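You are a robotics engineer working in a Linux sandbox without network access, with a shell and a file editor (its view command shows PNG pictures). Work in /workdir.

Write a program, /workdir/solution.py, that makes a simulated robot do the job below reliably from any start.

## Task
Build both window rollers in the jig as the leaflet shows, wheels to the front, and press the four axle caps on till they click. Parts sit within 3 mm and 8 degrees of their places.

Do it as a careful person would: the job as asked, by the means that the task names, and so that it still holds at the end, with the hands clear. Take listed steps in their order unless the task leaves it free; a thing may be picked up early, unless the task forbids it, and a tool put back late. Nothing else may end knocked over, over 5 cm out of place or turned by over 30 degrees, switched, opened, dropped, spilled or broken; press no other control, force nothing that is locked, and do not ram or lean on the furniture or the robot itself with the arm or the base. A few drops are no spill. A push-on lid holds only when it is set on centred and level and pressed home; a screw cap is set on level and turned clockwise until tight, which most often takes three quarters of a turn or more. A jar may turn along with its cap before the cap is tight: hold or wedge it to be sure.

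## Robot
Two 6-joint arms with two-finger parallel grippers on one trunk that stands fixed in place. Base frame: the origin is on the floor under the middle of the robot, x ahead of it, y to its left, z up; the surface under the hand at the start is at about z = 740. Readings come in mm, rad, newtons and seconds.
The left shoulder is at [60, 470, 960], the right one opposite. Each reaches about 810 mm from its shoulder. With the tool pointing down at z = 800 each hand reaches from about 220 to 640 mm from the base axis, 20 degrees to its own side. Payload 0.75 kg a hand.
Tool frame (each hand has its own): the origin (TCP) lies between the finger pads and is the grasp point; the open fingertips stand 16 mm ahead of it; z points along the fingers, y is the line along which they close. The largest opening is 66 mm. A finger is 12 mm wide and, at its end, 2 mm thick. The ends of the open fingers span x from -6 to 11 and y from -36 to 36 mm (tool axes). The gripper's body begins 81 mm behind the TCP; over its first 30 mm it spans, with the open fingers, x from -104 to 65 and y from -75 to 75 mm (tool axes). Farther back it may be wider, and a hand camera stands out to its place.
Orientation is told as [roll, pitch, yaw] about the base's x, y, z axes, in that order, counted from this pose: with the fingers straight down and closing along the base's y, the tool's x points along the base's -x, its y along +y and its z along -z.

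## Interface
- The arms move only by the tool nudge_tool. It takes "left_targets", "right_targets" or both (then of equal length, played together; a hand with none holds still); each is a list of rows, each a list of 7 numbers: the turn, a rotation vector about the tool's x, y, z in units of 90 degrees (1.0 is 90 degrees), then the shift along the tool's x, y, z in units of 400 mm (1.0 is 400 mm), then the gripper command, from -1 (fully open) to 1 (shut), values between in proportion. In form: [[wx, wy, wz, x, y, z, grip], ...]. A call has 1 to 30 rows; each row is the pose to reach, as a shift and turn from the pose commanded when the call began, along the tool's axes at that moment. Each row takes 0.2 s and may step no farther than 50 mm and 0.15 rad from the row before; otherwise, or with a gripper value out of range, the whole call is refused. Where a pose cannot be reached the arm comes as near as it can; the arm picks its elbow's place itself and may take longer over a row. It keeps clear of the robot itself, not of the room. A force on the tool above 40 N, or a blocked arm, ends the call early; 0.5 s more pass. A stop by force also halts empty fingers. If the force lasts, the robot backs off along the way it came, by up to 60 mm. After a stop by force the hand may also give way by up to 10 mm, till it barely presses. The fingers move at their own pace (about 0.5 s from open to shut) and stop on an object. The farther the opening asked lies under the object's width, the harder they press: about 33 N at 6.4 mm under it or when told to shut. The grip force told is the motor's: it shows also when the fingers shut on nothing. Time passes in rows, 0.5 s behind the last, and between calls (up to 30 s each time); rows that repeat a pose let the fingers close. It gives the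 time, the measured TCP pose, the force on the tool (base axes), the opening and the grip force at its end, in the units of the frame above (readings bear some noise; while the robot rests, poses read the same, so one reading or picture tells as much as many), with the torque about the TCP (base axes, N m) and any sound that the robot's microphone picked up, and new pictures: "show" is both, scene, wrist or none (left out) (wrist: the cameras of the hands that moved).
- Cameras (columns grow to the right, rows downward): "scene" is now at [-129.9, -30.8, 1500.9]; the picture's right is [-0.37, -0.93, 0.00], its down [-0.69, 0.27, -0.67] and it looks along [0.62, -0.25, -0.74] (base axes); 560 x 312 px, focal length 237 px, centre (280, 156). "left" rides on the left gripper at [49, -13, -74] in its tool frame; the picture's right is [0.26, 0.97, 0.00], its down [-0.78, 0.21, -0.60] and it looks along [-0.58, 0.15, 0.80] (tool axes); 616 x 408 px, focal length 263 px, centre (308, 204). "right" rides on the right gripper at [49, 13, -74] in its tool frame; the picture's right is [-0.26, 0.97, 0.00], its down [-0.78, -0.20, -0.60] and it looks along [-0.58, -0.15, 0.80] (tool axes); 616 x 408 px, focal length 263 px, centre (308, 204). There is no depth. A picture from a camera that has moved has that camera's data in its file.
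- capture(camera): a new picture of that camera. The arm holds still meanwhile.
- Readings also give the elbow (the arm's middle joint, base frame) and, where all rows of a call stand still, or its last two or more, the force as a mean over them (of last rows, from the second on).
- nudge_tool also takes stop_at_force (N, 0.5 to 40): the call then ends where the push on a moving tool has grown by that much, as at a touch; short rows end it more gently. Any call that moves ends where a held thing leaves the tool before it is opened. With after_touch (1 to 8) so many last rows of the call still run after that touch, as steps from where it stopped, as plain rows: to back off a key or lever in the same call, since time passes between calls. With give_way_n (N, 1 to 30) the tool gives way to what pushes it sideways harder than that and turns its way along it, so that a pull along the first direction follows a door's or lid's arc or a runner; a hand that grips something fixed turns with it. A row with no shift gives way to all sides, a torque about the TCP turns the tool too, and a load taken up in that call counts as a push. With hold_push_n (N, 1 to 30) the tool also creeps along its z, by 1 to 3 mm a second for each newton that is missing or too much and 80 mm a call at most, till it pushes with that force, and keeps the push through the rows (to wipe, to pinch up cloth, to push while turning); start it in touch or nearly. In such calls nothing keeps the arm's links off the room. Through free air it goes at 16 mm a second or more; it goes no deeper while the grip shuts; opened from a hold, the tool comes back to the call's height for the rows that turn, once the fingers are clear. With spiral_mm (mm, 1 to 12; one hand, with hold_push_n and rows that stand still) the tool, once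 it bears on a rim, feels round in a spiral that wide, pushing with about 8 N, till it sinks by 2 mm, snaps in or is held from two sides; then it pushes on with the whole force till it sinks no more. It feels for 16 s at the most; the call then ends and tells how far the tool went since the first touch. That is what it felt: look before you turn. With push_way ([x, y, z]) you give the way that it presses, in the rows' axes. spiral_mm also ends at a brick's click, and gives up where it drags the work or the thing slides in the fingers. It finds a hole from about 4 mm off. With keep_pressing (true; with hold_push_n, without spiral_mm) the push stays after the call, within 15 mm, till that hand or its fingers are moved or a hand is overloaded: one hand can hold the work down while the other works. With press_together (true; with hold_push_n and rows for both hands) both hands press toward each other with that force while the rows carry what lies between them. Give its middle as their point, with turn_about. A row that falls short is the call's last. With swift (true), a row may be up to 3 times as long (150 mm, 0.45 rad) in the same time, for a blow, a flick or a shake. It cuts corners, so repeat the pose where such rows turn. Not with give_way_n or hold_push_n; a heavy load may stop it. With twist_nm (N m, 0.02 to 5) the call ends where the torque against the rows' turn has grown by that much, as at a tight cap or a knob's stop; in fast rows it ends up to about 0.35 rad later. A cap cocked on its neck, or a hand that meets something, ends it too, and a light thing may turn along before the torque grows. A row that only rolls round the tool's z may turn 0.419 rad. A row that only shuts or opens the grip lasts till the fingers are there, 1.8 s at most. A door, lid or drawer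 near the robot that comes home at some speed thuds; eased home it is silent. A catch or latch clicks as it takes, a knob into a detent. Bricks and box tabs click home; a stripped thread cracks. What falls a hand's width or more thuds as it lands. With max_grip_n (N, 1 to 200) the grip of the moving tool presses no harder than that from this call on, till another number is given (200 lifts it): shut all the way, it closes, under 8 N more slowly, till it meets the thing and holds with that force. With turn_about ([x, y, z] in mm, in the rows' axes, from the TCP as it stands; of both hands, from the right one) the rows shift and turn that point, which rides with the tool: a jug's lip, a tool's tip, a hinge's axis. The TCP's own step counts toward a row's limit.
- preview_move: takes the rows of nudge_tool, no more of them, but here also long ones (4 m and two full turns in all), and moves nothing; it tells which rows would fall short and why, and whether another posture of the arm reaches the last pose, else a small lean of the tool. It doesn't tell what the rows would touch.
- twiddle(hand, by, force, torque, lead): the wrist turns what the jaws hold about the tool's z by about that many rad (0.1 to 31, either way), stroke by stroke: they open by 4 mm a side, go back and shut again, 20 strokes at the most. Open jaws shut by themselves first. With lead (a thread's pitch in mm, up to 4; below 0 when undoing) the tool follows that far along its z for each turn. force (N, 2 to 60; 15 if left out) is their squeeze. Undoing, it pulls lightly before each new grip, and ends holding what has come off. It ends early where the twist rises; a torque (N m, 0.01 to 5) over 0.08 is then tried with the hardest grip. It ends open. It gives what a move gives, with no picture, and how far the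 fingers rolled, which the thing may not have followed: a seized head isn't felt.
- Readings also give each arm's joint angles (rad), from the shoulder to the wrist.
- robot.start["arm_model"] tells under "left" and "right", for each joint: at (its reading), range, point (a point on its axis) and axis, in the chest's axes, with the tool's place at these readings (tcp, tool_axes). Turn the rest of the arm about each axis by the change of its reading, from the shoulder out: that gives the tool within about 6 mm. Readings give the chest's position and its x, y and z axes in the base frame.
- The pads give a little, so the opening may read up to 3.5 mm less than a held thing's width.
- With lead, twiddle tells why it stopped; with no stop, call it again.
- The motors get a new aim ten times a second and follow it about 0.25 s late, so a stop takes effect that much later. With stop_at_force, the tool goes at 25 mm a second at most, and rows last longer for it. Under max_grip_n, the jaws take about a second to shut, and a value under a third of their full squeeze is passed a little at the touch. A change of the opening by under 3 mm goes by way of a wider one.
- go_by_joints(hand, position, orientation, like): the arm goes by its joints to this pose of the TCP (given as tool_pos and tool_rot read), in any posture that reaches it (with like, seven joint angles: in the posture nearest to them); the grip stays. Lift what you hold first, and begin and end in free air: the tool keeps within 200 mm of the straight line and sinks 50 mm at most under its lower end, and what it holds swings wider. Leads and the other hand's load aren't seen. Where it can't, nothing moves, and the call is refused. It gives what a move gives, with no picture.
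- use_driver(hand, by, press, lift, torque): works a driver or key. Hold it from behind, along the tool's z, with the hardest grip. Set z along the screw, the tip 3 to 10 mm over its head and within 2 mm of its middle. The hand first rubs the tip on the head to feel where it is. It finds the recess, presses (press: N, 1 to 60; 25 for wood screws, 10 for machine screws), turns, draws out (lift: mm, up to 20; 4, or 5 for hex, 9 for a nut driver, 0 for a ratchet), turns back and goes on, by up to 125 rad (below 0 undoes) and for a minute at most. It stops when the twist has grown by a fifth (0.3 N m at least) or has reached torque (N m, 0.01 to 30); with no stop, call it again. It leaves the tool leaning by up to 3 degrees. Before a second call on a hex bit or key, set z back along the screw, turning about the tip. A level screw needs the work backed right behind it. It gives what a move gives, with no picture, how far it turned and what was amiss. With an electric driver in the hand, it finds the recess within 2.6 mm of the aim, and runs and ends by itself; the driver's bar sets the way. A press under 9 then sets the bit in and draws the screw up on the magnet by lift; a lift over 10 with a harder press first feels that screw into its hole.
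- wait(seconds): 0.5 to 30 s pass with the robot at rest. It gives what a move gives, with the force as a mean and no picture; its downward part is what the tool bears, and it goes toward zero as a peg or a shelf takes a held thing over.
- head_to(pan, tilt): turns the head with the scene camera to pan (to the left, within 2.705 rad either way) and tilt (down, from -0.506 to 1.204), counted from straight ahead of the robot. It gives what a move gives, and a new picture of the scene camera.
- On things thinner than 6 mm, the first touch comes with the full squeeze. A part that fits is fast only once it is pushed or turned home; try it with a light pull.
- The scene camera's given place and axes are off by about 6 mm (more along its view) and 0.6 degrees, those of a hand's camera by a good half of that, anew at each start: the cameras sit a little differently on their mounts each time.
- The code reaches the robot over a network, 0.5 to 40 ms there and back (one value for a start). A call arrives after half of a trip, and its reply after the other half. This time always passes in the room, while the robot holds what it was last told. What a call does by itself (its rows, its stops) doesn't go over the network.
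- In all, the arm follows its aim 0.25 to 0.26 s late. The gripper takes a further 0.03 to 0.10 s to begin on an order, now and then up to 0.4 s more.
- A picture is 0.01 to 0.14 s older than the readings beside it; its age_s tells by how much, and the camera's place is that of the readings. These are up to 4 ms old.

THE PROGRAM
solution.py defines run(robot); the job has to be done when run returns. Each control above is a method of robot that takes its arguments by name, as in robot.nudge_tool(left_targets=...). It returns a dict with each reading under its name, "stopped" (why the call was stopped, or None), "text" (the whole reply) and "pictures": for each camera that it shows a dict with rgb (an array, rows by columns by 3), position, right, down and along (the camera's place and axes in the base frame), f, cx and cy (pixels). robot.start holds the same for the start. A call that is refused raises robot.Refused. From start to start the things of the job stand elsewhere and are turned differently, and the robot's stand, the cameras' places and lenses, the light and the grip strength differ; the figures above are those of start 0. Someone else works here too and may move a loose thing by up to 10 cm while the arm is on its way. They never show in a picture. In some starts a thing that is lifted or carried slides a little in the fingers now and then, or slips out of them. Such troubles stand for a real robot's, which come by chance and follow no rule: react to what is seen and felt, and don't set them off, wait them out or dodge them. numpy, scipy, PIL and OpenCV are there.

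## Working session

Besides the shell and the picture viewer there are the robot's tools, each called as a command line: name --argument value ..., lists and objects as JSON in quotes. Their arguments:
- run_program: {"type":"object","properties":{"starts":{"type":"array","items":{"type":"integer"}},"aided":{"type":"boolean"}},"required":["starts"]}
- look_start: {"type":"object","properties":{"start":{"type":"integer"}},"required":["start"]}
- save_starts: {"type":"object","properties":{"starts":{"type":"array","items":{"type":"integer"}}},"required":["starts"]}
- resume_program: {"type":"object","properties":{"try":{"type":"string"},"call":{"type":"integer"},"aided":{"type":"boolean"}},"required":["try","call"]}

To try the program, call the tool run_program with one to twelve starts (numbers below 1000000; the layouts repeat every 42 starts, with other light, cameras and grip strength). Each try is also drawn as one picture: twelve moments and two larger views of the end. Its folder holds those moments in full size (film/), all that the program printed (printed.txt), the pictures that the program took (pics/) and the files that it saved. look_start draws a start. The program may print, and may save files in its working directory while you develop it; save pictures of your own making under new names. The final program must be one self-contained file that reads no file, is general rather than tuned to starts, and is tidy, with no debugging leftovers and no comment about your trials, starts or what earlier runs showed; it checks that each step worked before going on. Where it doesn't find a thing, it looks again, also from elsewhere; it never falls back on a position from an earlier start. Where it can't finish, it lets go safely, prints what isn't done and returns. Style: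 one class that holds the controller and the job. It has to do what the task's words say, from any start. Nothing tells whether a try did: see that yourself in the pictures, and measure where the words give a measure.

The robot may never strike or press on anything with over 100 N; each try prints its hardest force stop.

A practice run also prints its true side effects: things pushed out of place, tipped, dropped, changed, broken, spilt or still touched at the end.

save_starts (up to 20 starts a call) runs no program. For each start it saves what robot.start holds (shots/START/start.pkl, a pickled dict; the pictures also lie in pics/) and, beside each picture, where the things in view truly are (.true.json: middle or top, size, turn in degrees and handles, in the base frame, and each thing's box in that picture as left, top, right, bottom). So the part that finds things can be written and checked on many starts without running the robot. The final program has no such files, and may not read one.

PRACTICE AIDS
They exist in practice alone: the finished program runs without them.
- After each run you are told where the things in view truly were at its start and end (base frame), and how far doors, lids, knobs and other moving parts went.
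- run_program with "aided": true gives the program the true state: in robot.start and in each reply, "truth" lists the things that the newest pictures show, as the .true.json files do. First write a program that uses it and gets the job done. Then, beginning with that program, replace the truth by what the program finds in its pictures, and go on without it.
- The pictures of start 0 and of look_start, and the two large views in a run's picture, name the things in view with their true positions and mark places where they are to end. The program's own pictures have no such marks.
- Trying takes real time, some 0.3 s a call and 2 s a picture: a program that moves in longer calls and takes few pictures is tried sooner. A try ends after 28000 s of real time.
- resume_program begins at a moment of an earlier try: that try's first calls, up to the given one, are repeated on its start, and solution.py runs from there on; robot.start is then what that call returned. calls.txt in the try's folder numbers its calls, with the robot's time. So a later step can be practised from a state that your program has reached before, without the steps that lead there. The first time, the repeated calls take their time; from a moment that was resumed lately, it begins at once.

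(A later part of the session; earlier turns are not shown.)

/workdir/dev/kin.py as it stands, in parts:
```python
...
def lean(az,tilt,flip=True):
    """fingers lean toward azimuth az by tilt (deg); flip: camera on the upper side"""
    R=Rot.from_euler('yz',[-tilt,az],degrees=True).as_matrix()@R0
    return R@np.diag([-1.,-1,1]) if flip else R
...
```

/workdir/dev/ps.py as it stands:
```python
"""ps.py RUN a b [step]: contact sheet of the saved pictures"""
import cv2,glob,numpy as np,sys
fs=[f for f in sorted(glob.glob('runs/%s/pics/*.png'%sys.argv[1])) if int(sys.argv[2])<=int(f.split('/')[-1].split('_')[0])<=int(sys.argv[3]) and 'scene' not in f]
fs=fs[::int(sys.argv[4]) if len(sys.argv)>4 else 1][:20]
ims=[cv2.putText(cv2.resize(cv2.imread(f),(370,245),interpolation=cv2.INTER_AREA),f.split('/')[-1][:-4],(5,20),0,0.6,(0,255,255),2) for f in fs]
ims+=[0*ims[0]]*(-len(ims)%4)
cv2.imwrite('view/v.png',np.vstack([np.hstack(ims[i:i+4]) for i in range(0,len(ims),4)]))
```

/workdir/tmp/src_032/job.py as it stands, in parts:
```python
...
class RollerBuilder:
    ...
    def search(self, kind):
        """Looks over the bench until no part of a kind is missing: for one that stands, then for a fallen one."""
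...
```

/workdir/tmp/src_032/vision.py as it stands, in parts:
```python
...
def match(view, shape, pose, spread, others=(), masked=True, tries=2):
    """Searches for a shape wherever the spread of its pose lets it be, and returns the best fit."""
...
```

run_program --starts '[373,374,375,376,377,378,379,380,381,382,383,384]'

```text
start 373: the program ran to its end; ended at 1083 s after 544 calls; force stops 0; side effects: none; picture: runs/032_start373/film.png
truly, at the start (base frame, mm): roller housing middle [622.0, 159.0, 753.0], turned -78.0 degrees; red spacer middle [424.0, 2.0, 745.0], turned 175.0 degrees; gold cover plate middle [609.0, -235.0, 749.0], turned -82.0 degrees; nylon wheel middle [481.0, 185.0, 745.0], turned 101.0 degrees; nylon wheel middle [487.0, 127.0, 745.0], turned -172.0 degrees; roller housing middle [544.0, 188.0, 753.0], turned 99.0 degrees; red spacer middle [431.0, -154.0, 745.0], turned 6.0 degrees; gold cover plate middle [429.0, -62.0, 749.0], turned -155.0 degrees; nylon wheel middle [409.0, 213.0, 745.0], turned 177.0 degrees; nylon wheel middle [409.0, 121.0, 745.0], turned 109.0 degrees; black axle cap middle [546.0, -225.0, 746.0], turned 82.0 degrees; black axle cap middle [512.0, -306.0, 746.0], turned 98.0 degrees; black axle cap middle [505.0, -193.0, 746.0], turned 10.0 degrees; black axle cap middle [401.0, -283.0, 746.0], turned 104.0 degrees; swan neck spout middle [400.0, 377.0, 810.0], turned -90.0 degrees; clear filter housing middle [540.0, 305.0, 802.0], turned 90.0 degrees
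truly, at the end (base frame, mm): roller housing middle [551.0, -55.0, 769.0], turned -90.0 degrees; red spacer middle [615.0, -55.0, 765.0], turned 91.0 degrees; gold cover plate middle [550.0, -55.0, 780.0], turned -90.0 degrees; nylon wheel middle [612.0, -86.0, 765.0], turned 65.0 degrees; nylon wheel middle [612.0, -24.0, 765.0], turned 134.0 degrees; roller housing middle [619.0, -55.0, 769.0], turned -90.0 degrees; gold cover plate middle [618.0, -55.0, 780.0], turned -89.0 degrees; nylon wheel middle [544.0, -24.0, 765.0], turned -47.0 degrees; nylon wheel middle [544.0, -86.0, 765.0], turned 90.0 degrees; black axle cap middle [612.0, -24.0, 780.0], turned 172.0 degrees; swan neck spout middle [400.0, 377.0, 810.0], turned -90.0 degrees; clear filter housing middle [488.0, 390.0, 802.0], turned 90.0 degrees; grey inlet elbow middle [413.0, 517.0, 755.0], turned -75.0 degrees; red flow knob middle [486.0, 500.0, 750.0], turned -90.0 degrees; orange sealing ring middle [411.0, 631.0, 743.0], turned 90.0 degrees; clear filter housing middle [540.0, 305.0, 802.0], turned 90.0 degrees
That did not work: a wheel is not where it was seen
Both rollers are built.

start 374: the program ran to its end; ended at 1058 s after 546 calls; force stops 0; side effects: none; picture: runs/032_start374/film.png
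truly, at the start (base frame, mm): roller housing middle [521.0, 191.0, 753.0], turned 104.0 degrees; red spacer middle [312.0, -162.0, 745.0], turned -78.0 degrees; gold cover plate middle [547.0, -298.0, 749.0], turned -80.0 degrees; nylon wheel middle [397.0, 186.0, 745.0], turned 95.0 degrees; nylon wheel middle [273.0, -53.0, 745.0], turned 86.0 degrees; roller housing middle [487.0, 53.0, 753.0], turned -133.0 degrees; red spacer middle [324.0, -207.0, 745.0], turned 88.0 degrees; gold cover plate middle [462.0, -326.0, 749.0], turned -82.0 degrees; nylon wheel middle [408.0, 79.0, 745.0], turned 89.0 degrees; nylon wheel middle [329.0, 37.0, 745.0], turned 169.0 degrees; black axle cap middle [369.0, -171.0, 746.0], turned 55.0 degrees; black axle cap middle [403.0, -267.0, 746.0], turned -45.0 degrees; black axle cap middle [413.0, -324.0, 746.0], turned 101.0 degrees; black axle cap middle [398.0, -361.0, 746.0], turned 67.0 degrees; clear filter housing middle [440.0, 254.0, 802.0], turned 90.0 degrees; roller leaflet middle [660.0, -95.0, 883.0], turned -90.0 degrees
truly, at the end (base frame, mm): roller housing middle [451.0, -105.0, 769.0], turned -90.0 degrees; red spacer middle [516.0, -105.0, 765.0], turned -90.0 degrees; gold cover plate middle [518.0, -105.0, 780.0], turned -90.0 degrees; nylon wheel middle [443.0, -74.0, 765.0], turned -57.0 degrees; nylon wheel middle [444.0, -136.0, 765.0], turned 56.0 degrees; roller housing middle [518.0, -105.0, 769.0], turned -90.0 degrees; gold cover plate middle [451.0, -105.0, 780.0], turned -90.0 degrees; nylon wheel middle [511.0, -74.0, 765.0], turned 154.0 degrees; black axle cap middle [511.0, -136.0, 780.0], turned 90.0 degrees; black axle cap middle [444.0, -136.0, 780.0], turned 117.0 degrees;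 black axle cap middle [444.0, -74.0, 780.0], turned -127.0 degrees; clear filter housing middle [388.0, 339.0, 802.0], turned 90.0 degrees; grey inlet elbow middle [313.0, 467.0, 755.0], turned -75.0 degrees; swan neck spout middle [300.0, 327.0, 810.0], turned -90.0 degrees; red flow knob middle [386.0, 449.0, 750.0], turned -90.0 degrees; orange sealing ring middle [311.0, 580.0, 743.0], turned 90.0 degrees
That did not work: the housing does not go in
That did not work: a housing is not where it was seen
Both rollers are built.

start 375: the program ran to its end; ended at 856 s after 443 calls; force stops 0; side effects: none; picture: runs/032_start375/film.png
truly, at the start (base frame, mm): roller housing middle [528.0, 243.0, 753.0], turned -141.0 degrees; red spacer middle [399.0, 20.0, 745.0], turned 130.0 degrees; gold cover plate middle [509.0, -161.0, 749.0], turned -62.0 degrees; nylon wheel middle [434.0, 317.0, 745.0], turned 99.0 degrees; nylon wheel middle [423.0, 263.0, 745.0], turned 91.0 degrees; roller housing middle [396.0, 124.0, 753.0], turned 59.0 degrees; red spacer middle [350.0, 21.0, 745.0], turned 154.0 degrees; gold cover plate middle [408.0, -35.0, 749.0], turned -3.0 degrees; nylon wheel middle [356.0, 319.0, 745.0], turned 91.0 degrees; nylon wheel middle [362.0, 235.0, 745.0], turned 99.0 degrees; black axle cap middle [435.0, -84.0, 746.0], turned 65.0 degrees; black axle cap middle [392.0, -108.0, 746.0], turned 102.0 degrees; black axle cap middle [323.0, -50.0, 746.0], turned -114.0 degrees; black axle cap middle [351.0, -204.0, 746.0], turned 88.0 degrees; clear filter housing middle [490.0, 404.0, 802.0], turned 90.0 degrees; clear filter housing middle [438.0, 489.0, 802.0], turned 90.0 degrees
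truly, at the end (base frame, mm): red spacer middle [565.0, 45.0, 765.0], turned -90.0 degrees; gold cover plate middle [568.0, 45.0, 780.0], turned -89.0 degrees; nylon wheel middle [561.0, 14.0, 765.0], turned -51.0 degrees; nylon wheel middle [494.0, 77.0, 765.0], turned -149.0 degrees; roller housing middle [569.0, 45.0, 769.0], turned -90.0 degrees; gold cover plate middle [502.0, 45.0, 780.0], turned -90.0 degrees; nylon wheel middle [494.0, 15.0, 765.0], turned -150.0 degrees; nylon wheel middle [561.0, 76.0, 765.0], turned -111.0 degrees; black axle cap middle [562.0, 76.0, 780.0], turned 79.0 degrees; black axle cap middle [494.0, 15.0, 780.0], turned 71.0 degrees; black axle cap middle [494.0, 77.0, 780.0], turned -101.0 degrees; swan neck spout middle [350.0, 477.0, 810.0], turned -90.0 degrees; clear filter housing middle [438.0, 489.0, 802.0], turned 90.0 degrees; clear filter housing middle [490.0, 404.0, 802.0], turned 90.0 degrees; grey inlet elbow middle [363.0, 617.0, 755.0], turned -75.0 degrees; clear filter housing middle [565.0, 472.0, 802.0], turned 90.0 degrees
Both rollers are built.

start 376: the program ran to its end; ended at 883 s after 459 calls; force stops 0; side effects: none; picture: runs/032_start376/film.png
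truly, at the start (base frame, mm): roller housing middle [520.0, 226.0, 753.0], turned -88.0 degrees; red spacer middle [262.0, 123.0, 745.0], turned -85.0 degrees; gold cover plate middle [522.0, -139.0, 749.0], turned -88.0 degrees; nylon wheel middle [439.0, 302.0, 745.0], turned 78.0 degrees; nylon wheel middle [352.0, 157.0, 745.0], turned -71.0 degrees; roller housing middle [447.0, 213.0, 753.0], turned -119.0 degrees; red spacer middle [288.0, -43.0, 745.0], turned 143.0 degrees; gold cover plate middle [442.0, -121.0, 749.0], turned -60.0 degrees; nylon wheel middle [296.0, 257.0, 745.0], turned 87.0 degrees; nylon wheel middle [357.0, 286.0, 745.0], turned -35.0 degrees; black axle cap middle [331.0, -33.0, 746.0], turned 68.0 degrees; black axle cap middle [348.0, -106.0, 746.0], turned 80.0 degrees; black axle cap middle [368.0, -13.0, 746.0], turned 59.0 degrees; black axle cap middle [293.0, -190.0, 746.0], turned 179.0 degrees; clear filter housing middle [440.0, 404.0, 802.0], turned 90.0 degrees; clear filter housing middle [515.0, 472.0, 802.0], turned 90.0 degrees
truly, at the end (base frame, mm): roller housing middle [519.0, 45.0, 769.0], turned -90.0 degrees; gold cover plate middle [518.0, 45.0, 780.0], turned -90.0 degrees; nylon wheel middle [444.0, 76.0, 765.0], turned -69.0 degrees; roller housing middle [451.0, 45.0, 769.0], turned -90.0 degrees; gold cover plate middle [450.0, 45.0, 780.0], turned -90.0 degrees; nylon wheel middle [512.0, 14.0, 765.0], turned 177.0 degrees; black axle cap middle [444.0, 14.0, 780.0], turned 85.0 degrees; black axle cap middle [512.0, 14.0, 780.0], turned 97.0 degrees; black axle cap middle [444.0, 76.0, 780.0], turned -32.0 degrees; clear filter housing middle [388.0, 489.0, 802.0], turned 90.0 degrees;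 swan neck spout middle [300.0, 477.0, 810.0], turned -90.0 degrees; clear filter housing middle [440.0, 404.0, 802.0], turned 90.0 degrees; clear filter housing middle [515.0, 472.0, 802.0], turned 90.0 degrees; grey inlet elbow middle [313.0, 617.0, 755.0], turned -75.0 degrees; red flow knob middle [386.0, 599.0, 750.0], turned -90.0 degrees; water filter base middle [495.0, 660.0, 767.0], turned -90.0 degrees
truly, parts that move: light switch rocker turns from -7 (shut) to 7 (open) degrees: 7 at the start, 7 to 7 on the way, 7 at the end
That did not work: a housing is not where it was seen
Both rollers are built.

start 377: the program ran to its end; ended at 910 s after 465 calls; force stops 0; side effects: none; picture: runs/032_start377/film.png
truly, at the start (base frame, mm): roller housing middle [572.0, 258.0, 753.0], turned -99.0 degrees; red spacer middle [427.0, -226.0, 745.0], turned -27.0 degrees; gold cover plate middle [531.0, -145.0, 749.0], turned -177.0 degrees; nylon wheel middle [446.0, 306.0, 745.0], turned 73.0 degrees; nylon wheel middle [331.0, 129.0, 745.0], turned -14.0 degrees; roller housing middle [498.0, 239.0, 753.0], turned -91.0 degrees; red spacer middle [421.0, 155.0, 745.0], turned 175.0 degrees; gold cover plate middle [368.0, 13.0, 749.0], turned 101.0 degrees; nylon wheel middle [406.0, 248.0, 745.0], turned 106.0 degrees; nylon wheel middle [342.0, 240.0, 745.0], turned 109.0 degrees; black axle cap middle [433.0, -95.0, 746.0], turned 105.0 degrees; black axle cap middle [439.0, -157.0, 746.0], turned 98.0 degrees; black axle cap middle [325.0, -99.0, 746.0], turned 92.0 degrees; black axle cap middle [344.0, -179.0, 746.0], turned 16.0 degrees; clear filter housing middle [490.0, 404.0, 802.0], turned 90.0 degrees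; clear filter housing middle [438.0, 489.0, 802.0], turned 90.0 degrees
truly, at the end (base frame, mm): roller housing middle [501.0, 46.0, 769.0], turned -90.0 degrees; gold cover plate middle [569.0, 45.0, 780.0], turned -89.0 degrees; nylon wheel middle [562.0, 15.0, 765.0], turned -92.0 degrees; nylon wheel middle [562.0, 77.0, 765.0], turned -149.0 degrees; roller housing middle [569.0, 46.0, 769.0], turned -90.0 degrees; gold cover plate middle [502.0, 46.0, 780.0], turned -90.0 degrees; nylon wheel middle [494.0, 15.0, 765.0], turned -44.0 degrees; black axle cap middle [562.0, 77.0, 780.0], turned 119.0 degrees; black axle cap middle [495.0, 77.0, 780.0], turned 106.0 degrees; swan neck spout middle [350.0, 477.0, 810.0], turned -90.0 degrees; clear filter housing middle [438.0, 489.0, 802.0], turned 90.0 degrees; clear filter housing middle [490.0, 404.0, 802.0], turned 90.0 degrees; grey inlet elbow middle [363.0, 617.0, 755.0], turned -75.0 degrees; clear filter housing middle [565.0, 472.0, 802.0], turned 90.0 degrees; red flow knob middle [436.0, 599.0, 750.0], turned -90.0 degrees; orange sealing ring middle [361.0, 730.0, 743.0], turned 90.0 degrees
Both rollers are built.

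start 378: the program ran to its end; ended at 1104 s after 564 calls; force stops 0; side effects: none; picture: runs/032_start378/film.png
truly, at the start (base frame, mm): roller housing middle [560.0, 159.0, 753.0], turned -117.0 degrees; red spacer middle [480.0, 243.0, 745.0], turned -6.0 degrees; gold cover plate middle [599.0, -188.0, 749.0], turned 179.0 degrees; nylon wheel middle [475.0, 175.0, 745.0], turned 117.0 degrees; nylon wheel middle [462.0, 102.0, 745.0], turned 110.0 degrees; roller housing middle [416.0, -158.0, 753.0], turned -168.0 degrees; red spacer middle [457.0, -83.0, 745.0], turned 147.0 degrees; gold cover plate middle [537.0, -284.0, 749.0], turned 76.0 degrees; nylon wheel middle [398.0, 170.0, 745.0], turned 69.0 degrees; nylon wheel middle [402.0, -26.0, 745.0], turned 38.0 degrees; black axle cap middle [451.0, -223.0, 746.0], turned 100.0 degrees; black axle cap middle [453.0, -262.0, 746.0], turned 66.0 degrees; black axle cap middle [482.0, -217.0, 746.0], turned 78.0 degrees; black axle cap middle [398.0, -213.0, 746.0], turned -55.0 degrees; clear filter housing middle [540.0, 304.0, 802.0], turned 90.0 degrees; swan neck spout middle [400.0, 377.0, 810.0], turned -90.0 degrees
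truly, at the end (base frame, mm): red spacer middle [615.0, -54.0, 765.0], turned -90.0 degrees; gold cover plate middle [618.0, -54.0, 780.0], turned -90.0 degrees; gold cover plate middle [550.0, -54.0, 780.0], turned -90.0 degrees; nylon wheel middle [544.0, -86.0, 765.0], turned 39.0 degrees; black axle cap middle [544.0, -85.0, 780.0], turned 156.0 degrees; swan neck spout middle [400.0, 377.0, 810.0], turned -90.0 degrees; clear filter housing middle [488.0, 389.0, 802.0], turned 90.0 degrees; grey inlet elbow middle [413.0, 517.0, 755.0], turned -75.0 degrees; red flow knob middle [486.0, 499.0, 750.0], turned -90.0 degrees; orange sealing ring middle [411.0, 630.0, 743.0], turned 90.0 degrees; clear filter housing middle [540.0, 304.0, 802.0], turned 90.0 degrees; clear filter housing middle [615.0, 372.0, 802.0], turned 90.0 degrees; orange sealing ring middle [411.0, 722.0, 743.0], turned 90.0 degrees; water filter base middle [595.0, 560.0, 767.0], turned -90.0 degrees; white cartridge middle [590.0, 745.0, 790.0], turned 90.0 degrees
That did not work: a wheel is not where it was seen
That did not work: the spacer does not go in
Both rollers are built.

start 379: the program ran to its end; ended at 987 s after 503 calls; force stops 0; side effects: none; picture: runs/032_start379/film.png
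truly, at the start (base frame, mm): roller housing middle [485.0, 194.0, 753.0], turned 96.0 degrees; red spacer middle [673.0, 309.0, 745.0], turned 75.0 degrees; gold cover plate middle [526.0, -192.0, 749.0], turned 65.0 degrees; nylon wheel middle [423.0, 334.0, 745.0], turned 101.0 degrees; nylon wheel middle [346.0, 134.0, 745.0], turned 86.0 degrees; roller housing middle [341.0, 23.0, 753.0], turned -80.0 degrees; red spacer middle [262.0, 306.0, 745.0], turned 109.0 degrees; gold cover plate middle [435.0, -97.0, 749.0], turned 91.0 degrees; nylon wheel middle [428.0, 232.0, 745.0], turned 84.0 degrees; nylon wheel middle [346.0, 204.0, 745.0], turned 126.0 degrees; black axle cap middle [282.0, -39.0, 746.0], turned -122.0 degrees; black axle cap middle [301.0, -73.0, 746.0], turned 75.0 degrees; black axle cap middle [317.0, -155.0, 746.0], turned 89.0 degrees; clear filter housing middle [440.0, 405.0, 802.0], turned 90.0 degrees; clear filter housing middle [388.0, 490.0, 802.0], turned 90.0 degrees; clear filter housing middle [515.0, 473.0, 802.0], turned 90.0 degrees
truly, at the end (base frame, mm): roller housing middle [519.0, 45.0, 769.0], turned -90.0 degrees; gold cover plate middle [451.0, 45.0, 780.0], turned -90.0 degrees; nylon wheel middle [511.0, 76.0, 765.0], turned -48.0 degrees; roller housing middle [450.0, 45.0, 769.0], turned -90.0 degrees; red spacer middle [515.0, 45.0, 765.0], turned -90.0 degrees; gold cover plate middle [519.0, 45.0, 780.0], turned -90.0 degrees; nylon wheel middle [443.0, 14.0, 765.0], turned -80.0 degrees; nylon wheel middle [443.0, 76.0, 765.0], turned -9.0 degrees; black axle cap middle [443.0, 76.0, 780.0], turned -91.0 degrees; black axle cap middle [512.0, 76.0, 780.0], turned 105.0 degrees; clear filter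 housing middle [388.0, 490.0, 802.0], turned 90.0 degrees; swan neck spout middle [300.0, 477.0, 810.0], turned -90.0 degrees; clear filter housing middle [440.0, 405.0, 802.0], turned 90.0 degrees; clear filter housing middle [515.0, 473.0, 802.0], turned 90.0 degrees; grey inlet elbow middle [313.0, 617.0, 755.0], turned -75.0 degrees; red flow knob middle [386.0, 600.0, 750.0], turned -90.0 degrees
truly, parts that move: light switch rocker turns from -7 (shut) to 7 (open) degrees: 7 at the start, 7 to 7 on the way, 7 at the end
Both rollers are built.

start 380: the program ran to its end; ended at 1316 s after 609 calls; force stops 0; side effects: none; picture: runs/032_start380/film.png
truly, at the start (base frame, mm): roller housing middle [438.0, 23.0, 753.0], turned 161.0 degrees; red spacer middle [382.0, -111.0, 745.0], turned -147.0 degrees; gold cover plate middle [422.0, -50.0, 749.0], turned 169.0 degrees; nylon wheel middle [538.0, 257.0, 745.0], turned 71.0 degrees; nylon wheel middle [474.0, 122.0, 745.0], turned -147.0 degrees; roller housing middle [570.0, 167.0, 753.0], turned -118.0 degrees; red spacer middle [420.0, 116.0, 745.0], turned 59.0 degrees; gold cover plate middle [601.0, -183.0, 749.0], turned -147.0 degrees; nylon wheel middle [485.0, 184.0, 745.0], turned 91.0 degrees; nylon wheel middle [417.0, 208.0, 745.0], turned 20.0 degrees; black axle cap middle [522.0, -168.0, 746.0], turned -6.0 degrees; black axle cap middle [448.0, -121.0, 746.0], turned 156.0 degrees; black axle cap middle [466.0, -168.0, 746.0], turned 122.0 degrees; black axle cap middle [385.0, -191.0, 746.0], turned 66.0 degrees; clear filter housing middle [540.0, 354.0, 802.0], turned 90.0 degrees; swan neck spout middle [400.0, 427.0, 810.0], turned -90.0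 degrees
truly, at the end (base frame, mm): roller housing middle [619.0, -4.0, 769.0], turned -90.0 degrees; gold cover plate middle [670.0, 8.0, 755.0], turned -90.0 degrees; nylon wheel middle [611.0, 27.0, 765.0], turned -31.0 degrees; nylon wheel middle [611.0, -35.0, 765.0], turned -165.0 degrees; roller housing middle [551.0, -4.0, 769.0], turned -90.0 degrees; red spacer middle [615.0, -4.0, 765.0], turned 91.0 degrees; gold cover plate middle [552.0, -4.0, 780.0], turned -90.0 degrees; nylon wheel middle [544.0, -35.0, 765.0], turned 165.0 degrees; nylon wheel middle [545.0, 27.0, 765.0], turned -133.0 degrees; black axle cap middle [448.0, -121.0, 746.0], turned 156.0 degrees; black axle cap middle [385.0, -191.0, 746.0], turned 66.0 degrees; swan neck spout middle [400.0, 427.0, 810.0], turned -90.0 degrees; clear filter housing middle [488.0, 439.0, 802.0], turned 90.0 degrees; grey inlet elbow middle [413.0, 567.0, 755.0], turned -75.0 degrees; clear filter housing middle [540.0, 354.0, 802.0], turned 90.0 degrees; red flow knob middle [486.0, 549.0, 750.0], turned -90.0 degrees
That did not work: the spacer is not in the fingers
That did not work: a spacer is not where it was seen
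That did not work: the right arm was stopped: stopped in row 18 (right hand): the held thing left the tool; the commanded pose is now the measured one
That did not work: the right arm was stopped: stopped in row 9 (right hand): the held thing left the tool; the commanded pose is now the measured one
That did not work: no way to take a plate
That did not work: no way to take a plate
That did not work: no way to take a plate
That did not work: no way to take a plate
That did not work: no way to take a plate
That did not work: no way to take a plate
That did not work: no way to take a plate
That did not work: no way to take a plate
Not done: 1 of the plates, and all that comes after them in the leaflet.

start 381: the program ran to its end; ended at 869 s after 447 calls; force stops 0; side effects: none; picture: runs/032_start381/film.png
truly, at the start (base frame, mm): roller housing middle [543.0, 232.0, 753.0], turned -86.0 degrees; red spacer middle [328.0, 383.0, 745.0], turned -56.0 degrees; gold cover plate middle [538.0, -141.0, 749.0], turned 80.0 degrees; nylon wheel middle [376.0, 282.0, 745.0], turned 119.0 degrees; nylon wheel middle [340.0, 115.0, 745.0], turned 104.0 degrees; roller housing middle [436.0, 278.0, 753.0], turned -93.0 degrees; red spacer middle [311.0, 60.0, 745.0], turned 35.0 degrees; gold cover plate middle [469.0, -156.0, 749.0], turned -78.0 degrees; nylon wheel middle [398.0, 157.0, 745.0], turned 72.0 degrees; nylon wheel middle [312.0, 236.0, 745.0], turned 93.0 degrees; black axle cap middle [371.0, -124.0, 746.0], turned 99.0 degrees; black axle cap middle [287.0, -155.0, 746.0], turned 127.0 degrees; black axle cap middle [312.0, -84.0, 746.0], turned -80.0 degrees; black axle cap middle [370.0, -177.0, 746.0], turned 111.0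 degrees; clear filter housing middle [440.0, 405.0, 802.0], turned 90.0 degrees; clear filter housing middle [515.0, 473.0, 802.0], turned 90.0 degrees
truly, at the end (base frame, mm): roller housing middle [519.0, 46.0, 769.0], turned -90.0 degrees; red spacer middle [515.0, 46.0, 765.0], turned -91.0 degrees; gold cover plate middle [519.0, 47.0, 780.0], turned -90.0 degrees; nylon wheel middle [444.0, 77.0, 765.0], turned -29.0 degrees; nylon wheel middle [512.0, 77.0, 765.0], turned -31.0 degrees; roller housing middle [451.0, 46.0, 769.0], turned -90.0 degrees; gold cover plate middle [452.0, 46.0, 780.0], turned -90.0 degrees; nylon wheel middle [444.0, 15.0, 765.0], turned -71.0 degrees; black axle cap middle [444.0, 77.0, 780.0], turned 66.0 degrees; black axle cap middle [512.0, 77.0, 780.0], turned -48.0 degrees; clear filter housing middle [388.0, 490.0, 802.0], turned 90.0 degrees; swan neck spout middle [300.0, 477.0, 810.0], turned -90.0 degrees; clear filter housing middle [440.0, 405.0, 802.0], turned 90.0 degrees; clear filter housing middle [515.0, 473.0, 802.0], turned 90.0 degrees; grey inlet elbow middle [313.0, 617.0, 755.0], turned -75.0 degrees; red flow knob middle [386.0, 600.0, 750.0], turned -90.0 degrees
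truly, parts that move: light switch rocker turns from -7 (shut) to 7 (open) degrees: 7 at the start, 7 to 7 on the way, 7 at the end
Both rollers are built.

start 382: the program ran to its end; ended at 938 s after 469 calls; force stops 0; side effects: none; picture: runs/032_start382/film.png
truly, at the start (base frame, mm): roller housing middle [632.0, 228.0, 753.0], turned 112.0 degrees; red spacer middle [286.0, -69.0, 745.0], turned -103.0 degrees; gold cover plate middle [370.0, -67.0, 749.0], turned 75.0 degrees; nylon wheel middle [413.0, 190.0, 745.0], turned 88.0 degrees; nylon wheel middle [358.0, 44.0, 745.0], turned 69.0 degrees; roller housing middle [471.0, 97.0, 753.0], turned 2.0 degrees; red spacer middle [311.0, -118.0, 745.0], turned 7.0 degrees; gold cover plate middle [462.0, -253.0, 749.0], turned 93.0 degrees; nylon wheel middle [358.0, 179.0, 745.0], turned 68.0 degrees; nylon wheel middle [304.0, 64.0, 745.0], turned 100.0 degrees; black axle cap middle [372.0, -183.0, 746.0], turned 81.0 degrees; black axle cap middle [306.0, -191.0, 746.0], turned 117.0 degrees; black axle cap middle [332.0, -289.0, 746.0], turned 38.0 degrees; clear filter housing middle [440.0, 304.0, 802.0], turned 90.0 degrees; clear filter housing middle [388.0, 389.0, 802.0], turned 90.0 degrees; clear filter housing middle [515.0, 372.0, 802.0], turned 90.0 degrees
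truly, at the end (base frame, mm): roller housing middle [519.0, -55.0, 769.0], turned -90.0 degrees; red spacer middle [448.0, -55.0, 765.0], turned -90.0 degrees; gold cover plate middle [450.0, -55.0, 780.0], turned -90.0 degrees; nylon wheel middle [511.0, -86.0, 765.0], turned -13.0 degrees; nylon wheel middle [443.0, -24.0, 765.0], turned 53.0 degrees; roller housing middle [451.0, -55.0, 769.0], turned -90.0 degrees; red spacer middle [516.0, -55.0, 765.0], turned -90.0 degrees; gold cover plate middle [519.0, -54.0, 780.0], turned -90.0 degrees; nylon wheel middle [444.0, -86.0, 765.0], turned -82.0 degrees; nylon wheel middle [512.0, -24.0, 765.0], turned 65.0 degrees; black axle cap middle [444.0, -86.0, 780.0], turned -154.0 degrees; black axle cap middle [444.0, -24.0, 780.0], turned -108.0 degrees; clear filter housing middle [388.0, 389.0, 802.0], turned 90.0 degrees; swan neck spout middle [300.0, 377.0, 810.0], turned -90.0 degrees; grey inlet elbow middle [313.0, 517.0, 755.0], turned -75.0 degrees; red flow knob middle [386.0, 499.0, 750.0], turned -90.0 degrees
That did not work: a wheel is not where it was seen
Both rollers are built.

start 383: the program ran to its end; ended at 1129 s after 579 calls; force stops 0; side effects: none; picture: runs/032_start383/film.png
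truly, at the start (base frame, mm): roller housing middle [561.0, 222.0, 753.0], turned -94.0 degrees; red spacer middle [444.0, 181.0, 745.0], turned 63.0 degrees; gold cover plate middle [575.0, -192.0, 749.0], turned -70.0 degrees; nylon wheel middle [426.0, 276.0, 745.0], turned 60.0 degrees; nylon wheel middle [386.0, 52.0, 745.0], turned -14.0 degrees; roller housing middle [506.0, 181.0, 753.0], turned -92.0 degrees; red spacer middle [493.0, -131.0, 745.0], turned -33.0 degrees; gold cover plate middle [393.0, -51.0, 749.0], turned 137.0 degrees; nylon wheel middle [353.0, 234.0, 745.0], turned -57.0 degrees; nylon wheel middle [341.0, 172.0, 745.0], turned 60.0 degrees; black axle cap middle [421.0, -150.0, 746.0], turned 96.0 degrees; black axle cap middle [397.0, -259.0, 746.0], turned 118.0 degrees; black axle cap middle [342.0, -133.0, 746.0], turned 176.0 degrees; black axle cap middle [425.0, -196.0, 746.0], turned 102.0 degrees; clear filter housing middle [490.0, 354.0, 802.0], turned 90.0 degrees; clear filter housing middle [438.0, 439.0, 802.0], turned 90.0 degrees
truly, at the end (base frame, mm): roller housing middle [569.0, -5.0, 769.0], turned -90.0 degrees; red spacer middle [497.0, -4.0, 765.0], turned -90.0 degrees; gold cover plate middle [569.0, -5.0, 780.0], turned -90.0 degrees; nylon wheel middle [562.0, -36.0, 765.0], turned -37.0 degrees; nylon wheel middle [493.0, -35.0, 765.0], turned -13.0 degrees; roller housing middle [501.0, -4.0, 769.0], turned -90.0 degrees; gold cover plate middle [501.0, -5.0, 780.0], turned -90.0 degrees; nylon wheel middle [494.0, 27.0, 765.0], turned 82.0 degrees; nylon wheel middle [562.0, 26.0, 765.0], turned -161.0 degrees; black axle cap middle [494.0, -35.0, 780.0], turned -50.0 degrees; swan neck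 spout middle [350.0, 427.0, 810.0], turned -90.0 degrees; clear filter housing middle [438.0, 439.0, 802.0], turned 90.0 degrees; grey inlet elbow middle [363.0, 567.0, 755.0], turned -75.0 degrees; clear filter housing middle [490.0, 354.0, 802.0], turned 90.0 degrees; red flow knob middle [436.0, 549.0, 750.0], turned -90.0 degrees; clear filter housing middle [565.0, 422.0, 802.0], turned 90.0 degrees
That did not work: the left arm was stopped: stopped in row 1 (left hand): the held thing left the tool; the commanded pose is now the measured one
That did not work: the wheel is not in the fingers
That did not work: a wheel is not where it was seen
That did not work: the spacer does not go in
Both rollers are built.

start 384: the program ran to its end; ended at 1001 s after 522 calls; force stops 0; side effects: none; picture: runs/032_start384/film.png
truly, at the start (base frame, mm): roller housing middle [572.0, 232.0, 753.0], turned 76.0 degrees; red spacer middle [368.0, -44.0, 745.0], turned -103.0 degrees; gold cover plate middle [527.0, -267.0, 749.0], turned -77.0 degrees; nylon wheel middle [426.0, 128.0, 745.0], turned 124.0 degrees; nylon wheel middle [309.0, -6.0, 745.0], turned 65.0 degrees; roller housing middle [501.0, 162.0, 753.0], turned 90.0 degrees; red spacer middle [273.0, -312.0, 745.0], turned -133.0 degrees; gold cover plate middle [422.0, -266.0, 749.0], turned -89.0 degrees; nylon wheel middle [336.0, 189.0, 745.0], turned 95.0 degrees; nylon wheel middle [344.0, 105.0, 745.0], turned 101.0 degrees; black axle cap middle [463.0, -236.0, 746.0], turned 97.0 degrees; black axle cap middle [448.0, -177.0, 746.0], turned -153.0 degrees; black axle cap middle [361.0, -143.0, 746.0], turned 97.0 degrees; black axle cap middle [363.0, -221.0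, 746.0], turned 103.0 degrees; clear filter housing middle [440.0, 305.0, 802.0], turned 90.0 degrees; clear filter housing middle [388.0, 390.0, 802.0], turned 90.0 degrees
truly, at the end (base frame, mm): roller housing middle [519.0, -55.0, 769.0], turned -90.0 degrees; red spacer middle [448.0, -54.0, 765.0], turned -89.0 degrees; gold cover plate middle [518.0, -55.0, 780.0], turned -90.0 degrees; nylon wheel middle [512.0, -24.0, 765.0], turned -166.0 degrees; nylon wheel middle [511.0, -86.0, 765.0], turned 156.0 degrees; roller housing middle [451.0, -54.0, 769.0], turned -90.0 degrees; gold cover plate middle [451.0, -54.0, 780.0], turned -89.0 degrees; nylon wheel middle [444.0, -86.0, 765.0], turned 145.0 degrees; nylon wheel middle [444.0, -23.0, 765.0], turned 101.0 degrees; black axle cap middle [444.0, -23.0, 780.0], turned -116.0 degrees; black axle cap middle [444.0, -85.0, 780.0], turned 102.0 degrees; clear filter housing middle [388.0, 390.0, 802.0], turned 90.0 degrees; swan neck spout middle [300.0, 377.0, 810.0], turned -90.0 degrees; grey inlet elbow middle [313.0, 517.0, 755.0], turned -75.0 degrees; red flow knob middle [386.0, 500.0, 750.0], turned -90.0 degrees; clear filter housing middle [440.0, 305.0, 802.0], turned 90.0 degrees
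That did not work: the left arm was stopped: stopped in row 17 (left hand): the held thing left the tool; the commanded pose is now the measured one
Both rollers are built.
```

```bash
cd /workdir; grep -n -i 'left the tool' runs/032_start380/calls.txt | cut -c1-200; wc -l runs/032_start380/calls.txt; sed -n '395,440p' runs/032_start380/calls.txt | cut -c1-110 | head -5; ls runs/032_start380/pics | tr '\n' ' ' | tail -c 1500
```

```text
609 runs/032_start380/calls.txt
395 783.7 s nudge_tool
396 784.5 s nudge_tool
397 788.1 s nudge_tool
398 788.9 s nudge_tool
399 794.0 s nudge_tool
son 513_right.png 515_right.json 515_right.png 517_right.json 517_right.png 528_right.json 528_right.png 530_right.json 530_right.png 532_right.json 532_right.png 534_right.json 534_right.png 536_right.json 536_right.png 538_right.json 538_right.png 540_right.json 540_right.png 543_left.json 543_left.png 546_right.json 546_right.png 550_left.json 550_left.png 552_left.json 552_left.png 554_left.json 554_left.png 556_left.json 556_left.png 558_left.json 558_left.png 563_left.json 563_left.png 565_left.json 565_left.png 567_left.json 567_left.png 569_left.json 569_left.png 575_left.json 575_left.png 577_left.json 577_left.png 579_left.json 579_left.png 581_left.json 581_left.png 586_left.json 586_left.png 588_left.json 588_left.png 590_left.json 590_left.png 592_left.json 592_left.png 597_left.json 597_left.png 599_left.json 599_left.png 602_left.json 602_left.png 604_left.json 604_left.png 609_left.json 609_left.png 611_left.json 611_left.png 613_left.json 613_left.png 615_left.json 615_left.png 618_right.json 618_right.png 621_left.json 621_left.png 623_left.json 623_left.png 626_left.json 626_left.png 628_left.json 628_left.png 631_right.json 631_right.png 634_left.json 634_left.png 636_left.json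 636_left.png 638_left.json 638_left.png 640_left.json 640_left.png 645_left.json 645_left.png 647_left.json 647_left.png 650_left.json 650_left.png 652_left.json 652_left.png 657_left.json 657_left.png 659_left.json 659_left.png 661_left.json 661_left.png 663_left.json 663_left.png 
```

View /workdir/runs/032_start380/film.png

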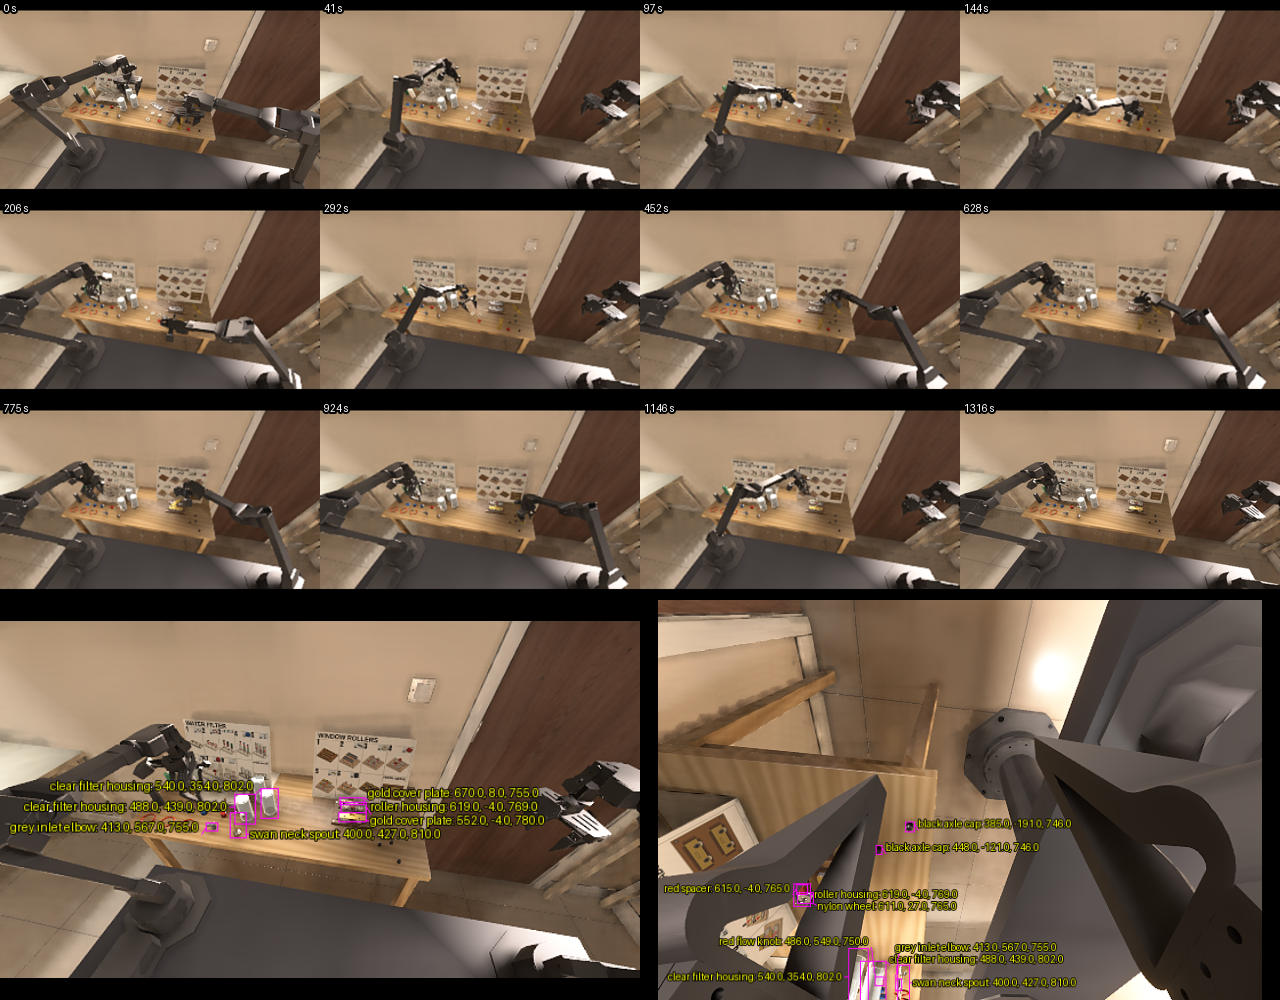

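```bash
cd /workdir && python3 dev/ps.py 032_start380 452 536
```

```text
(no output)
```

View /workdir/view/v.png

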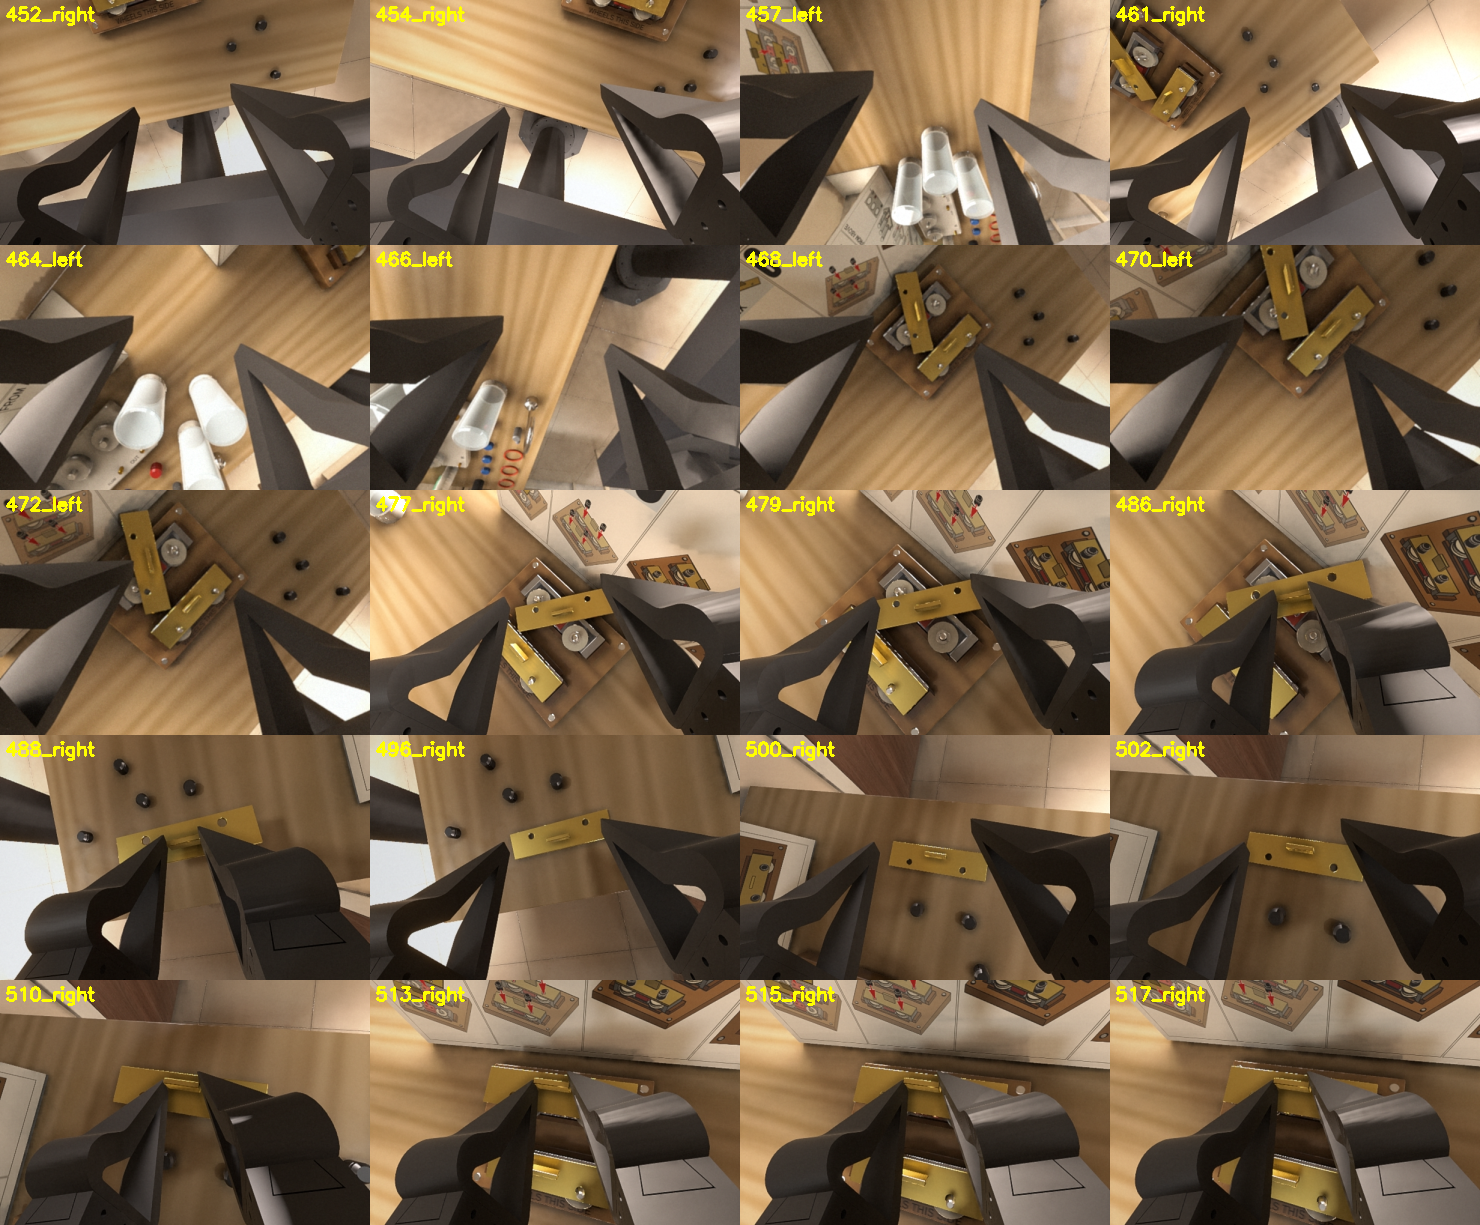

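```bash
cd /workdir && cat > dev/stat3.py <<'EOF'
import glob,re,collections,sys
S=collections.defaultdict(list)
for f in sorted(glob.glob('runs/0[12-9][0-9]_start*/trace.txt')):
    if int(f[5:8])<int(sys.argv[1]): continue
    T=open(f).read(); parts=re.split(r'\n(?= *\d+ +PLAN )',T)
    for p in parts[1:]:
        m=re.match(r' *(\d+) +PLAN (\w+) (\w+) grip w(\d+) az(-?\d+) lean(\d+).*?(seat|HOP)',p)
        if not m or re.search('DROP '+m[2],p) or 'held' not in p and 'left the tool' not in p: continue
        mis=re.search(r'(\d+) +MISHAP \w+ (.*)',p)
        lost=mis and ('slipped' in mis[2] or 'left the tool' in mis[2] or 'cannot be seen' in mis[2])
        stage=''
        if lost:
            before=p[:mis.start()]; stage=re.findall(r'\d +(pick|place|align|insert|release)\n',before)[-1]+str(len(re.findall(r'\d +align\n',before)))
        S[(m[2],m[4],m[7])].append(lost and '%s_%s:%s %s l%s %s'%(f[5:8],f.split('start')[1].split('/')[0],mis[1],stage,m[6],'out' if 'seen' not in mis[2] else 'unseen'))
for k in sorted(S): print(k,len(S[k]),sum(map(bool,S[k])),[f for f in S[k] if f])
EOF
python3 dev/stat3.py 15
```

```text
('cap', '14', 'HOP') 10 0 []
('cap', '14', 'seat') 241 0 []
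('housing', '4', 'HOP') 39 0 []
('housing', '4', 'seat') 45 2 ['019_261:39 pick0 l15 out', '019_285:68 align1 l15 out']
('housing', '6', 'HOP') 27 0 []
('housing', '6', 'seat') 147 4 ['017_7:106 place0 l27 out', '019_260:111 align4 l27 unseen', '025_328:95 place0 l15 out', '029_365:69 pick0 l15 out']
('plate', '2', 'HOP') 2 0 []
('plate', '24', 'HOP') 8 0 []
('plate', '24', 'seat') 73 9 ['019_257:319 align3 l33 out', '025_326:431 align2 l46 out', '025_326:492 align2 l46 out', '025_338:413 insert2 l33 out', '025_338:549 align3 l46 out', '028_352:426 align3 l46 out', '028_352:473 pick0 l46 out', '028_356:383 place0 l39 out', '029_365:468 pick0 l25 out']
('plate', '3', 'HOP') 32 2 ['018_243:315 place0 l15 out', '025_328:395 place0 l15 out']
('plate', '3', 'seat') 75 5 ['017_11:345 place0 l33 out', '019_260:333 pick0 l33 out', '020_303:319 place0 l15 out', '020_309:422 place0 l15 out', '020_309:440 pick0 l15 out']
('spacer', '21', 'HOP') 15 0 []
('spacer', '21', 'seat') 62 1 ['019_259:248 pick0 l15 out']
('spacer', '25', 'HOP') 11 0 []
('spacer', '25', 'seat') 66 0 []
('spacer', '32', 'HOP') 2 0 []
('spacer', '32', 'seat') 21 5 ['017_2:330 place0 l43 out', '018_211:257 place0 l25 out', '027_344:251 place0 l33 out', '028_352:230 place0 l33 out', '028_352:284 place0 l43 out']
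('wheel', '30', 'HOP') 39 0 []
('wheel', '30', 'seat') 277 0 []
```

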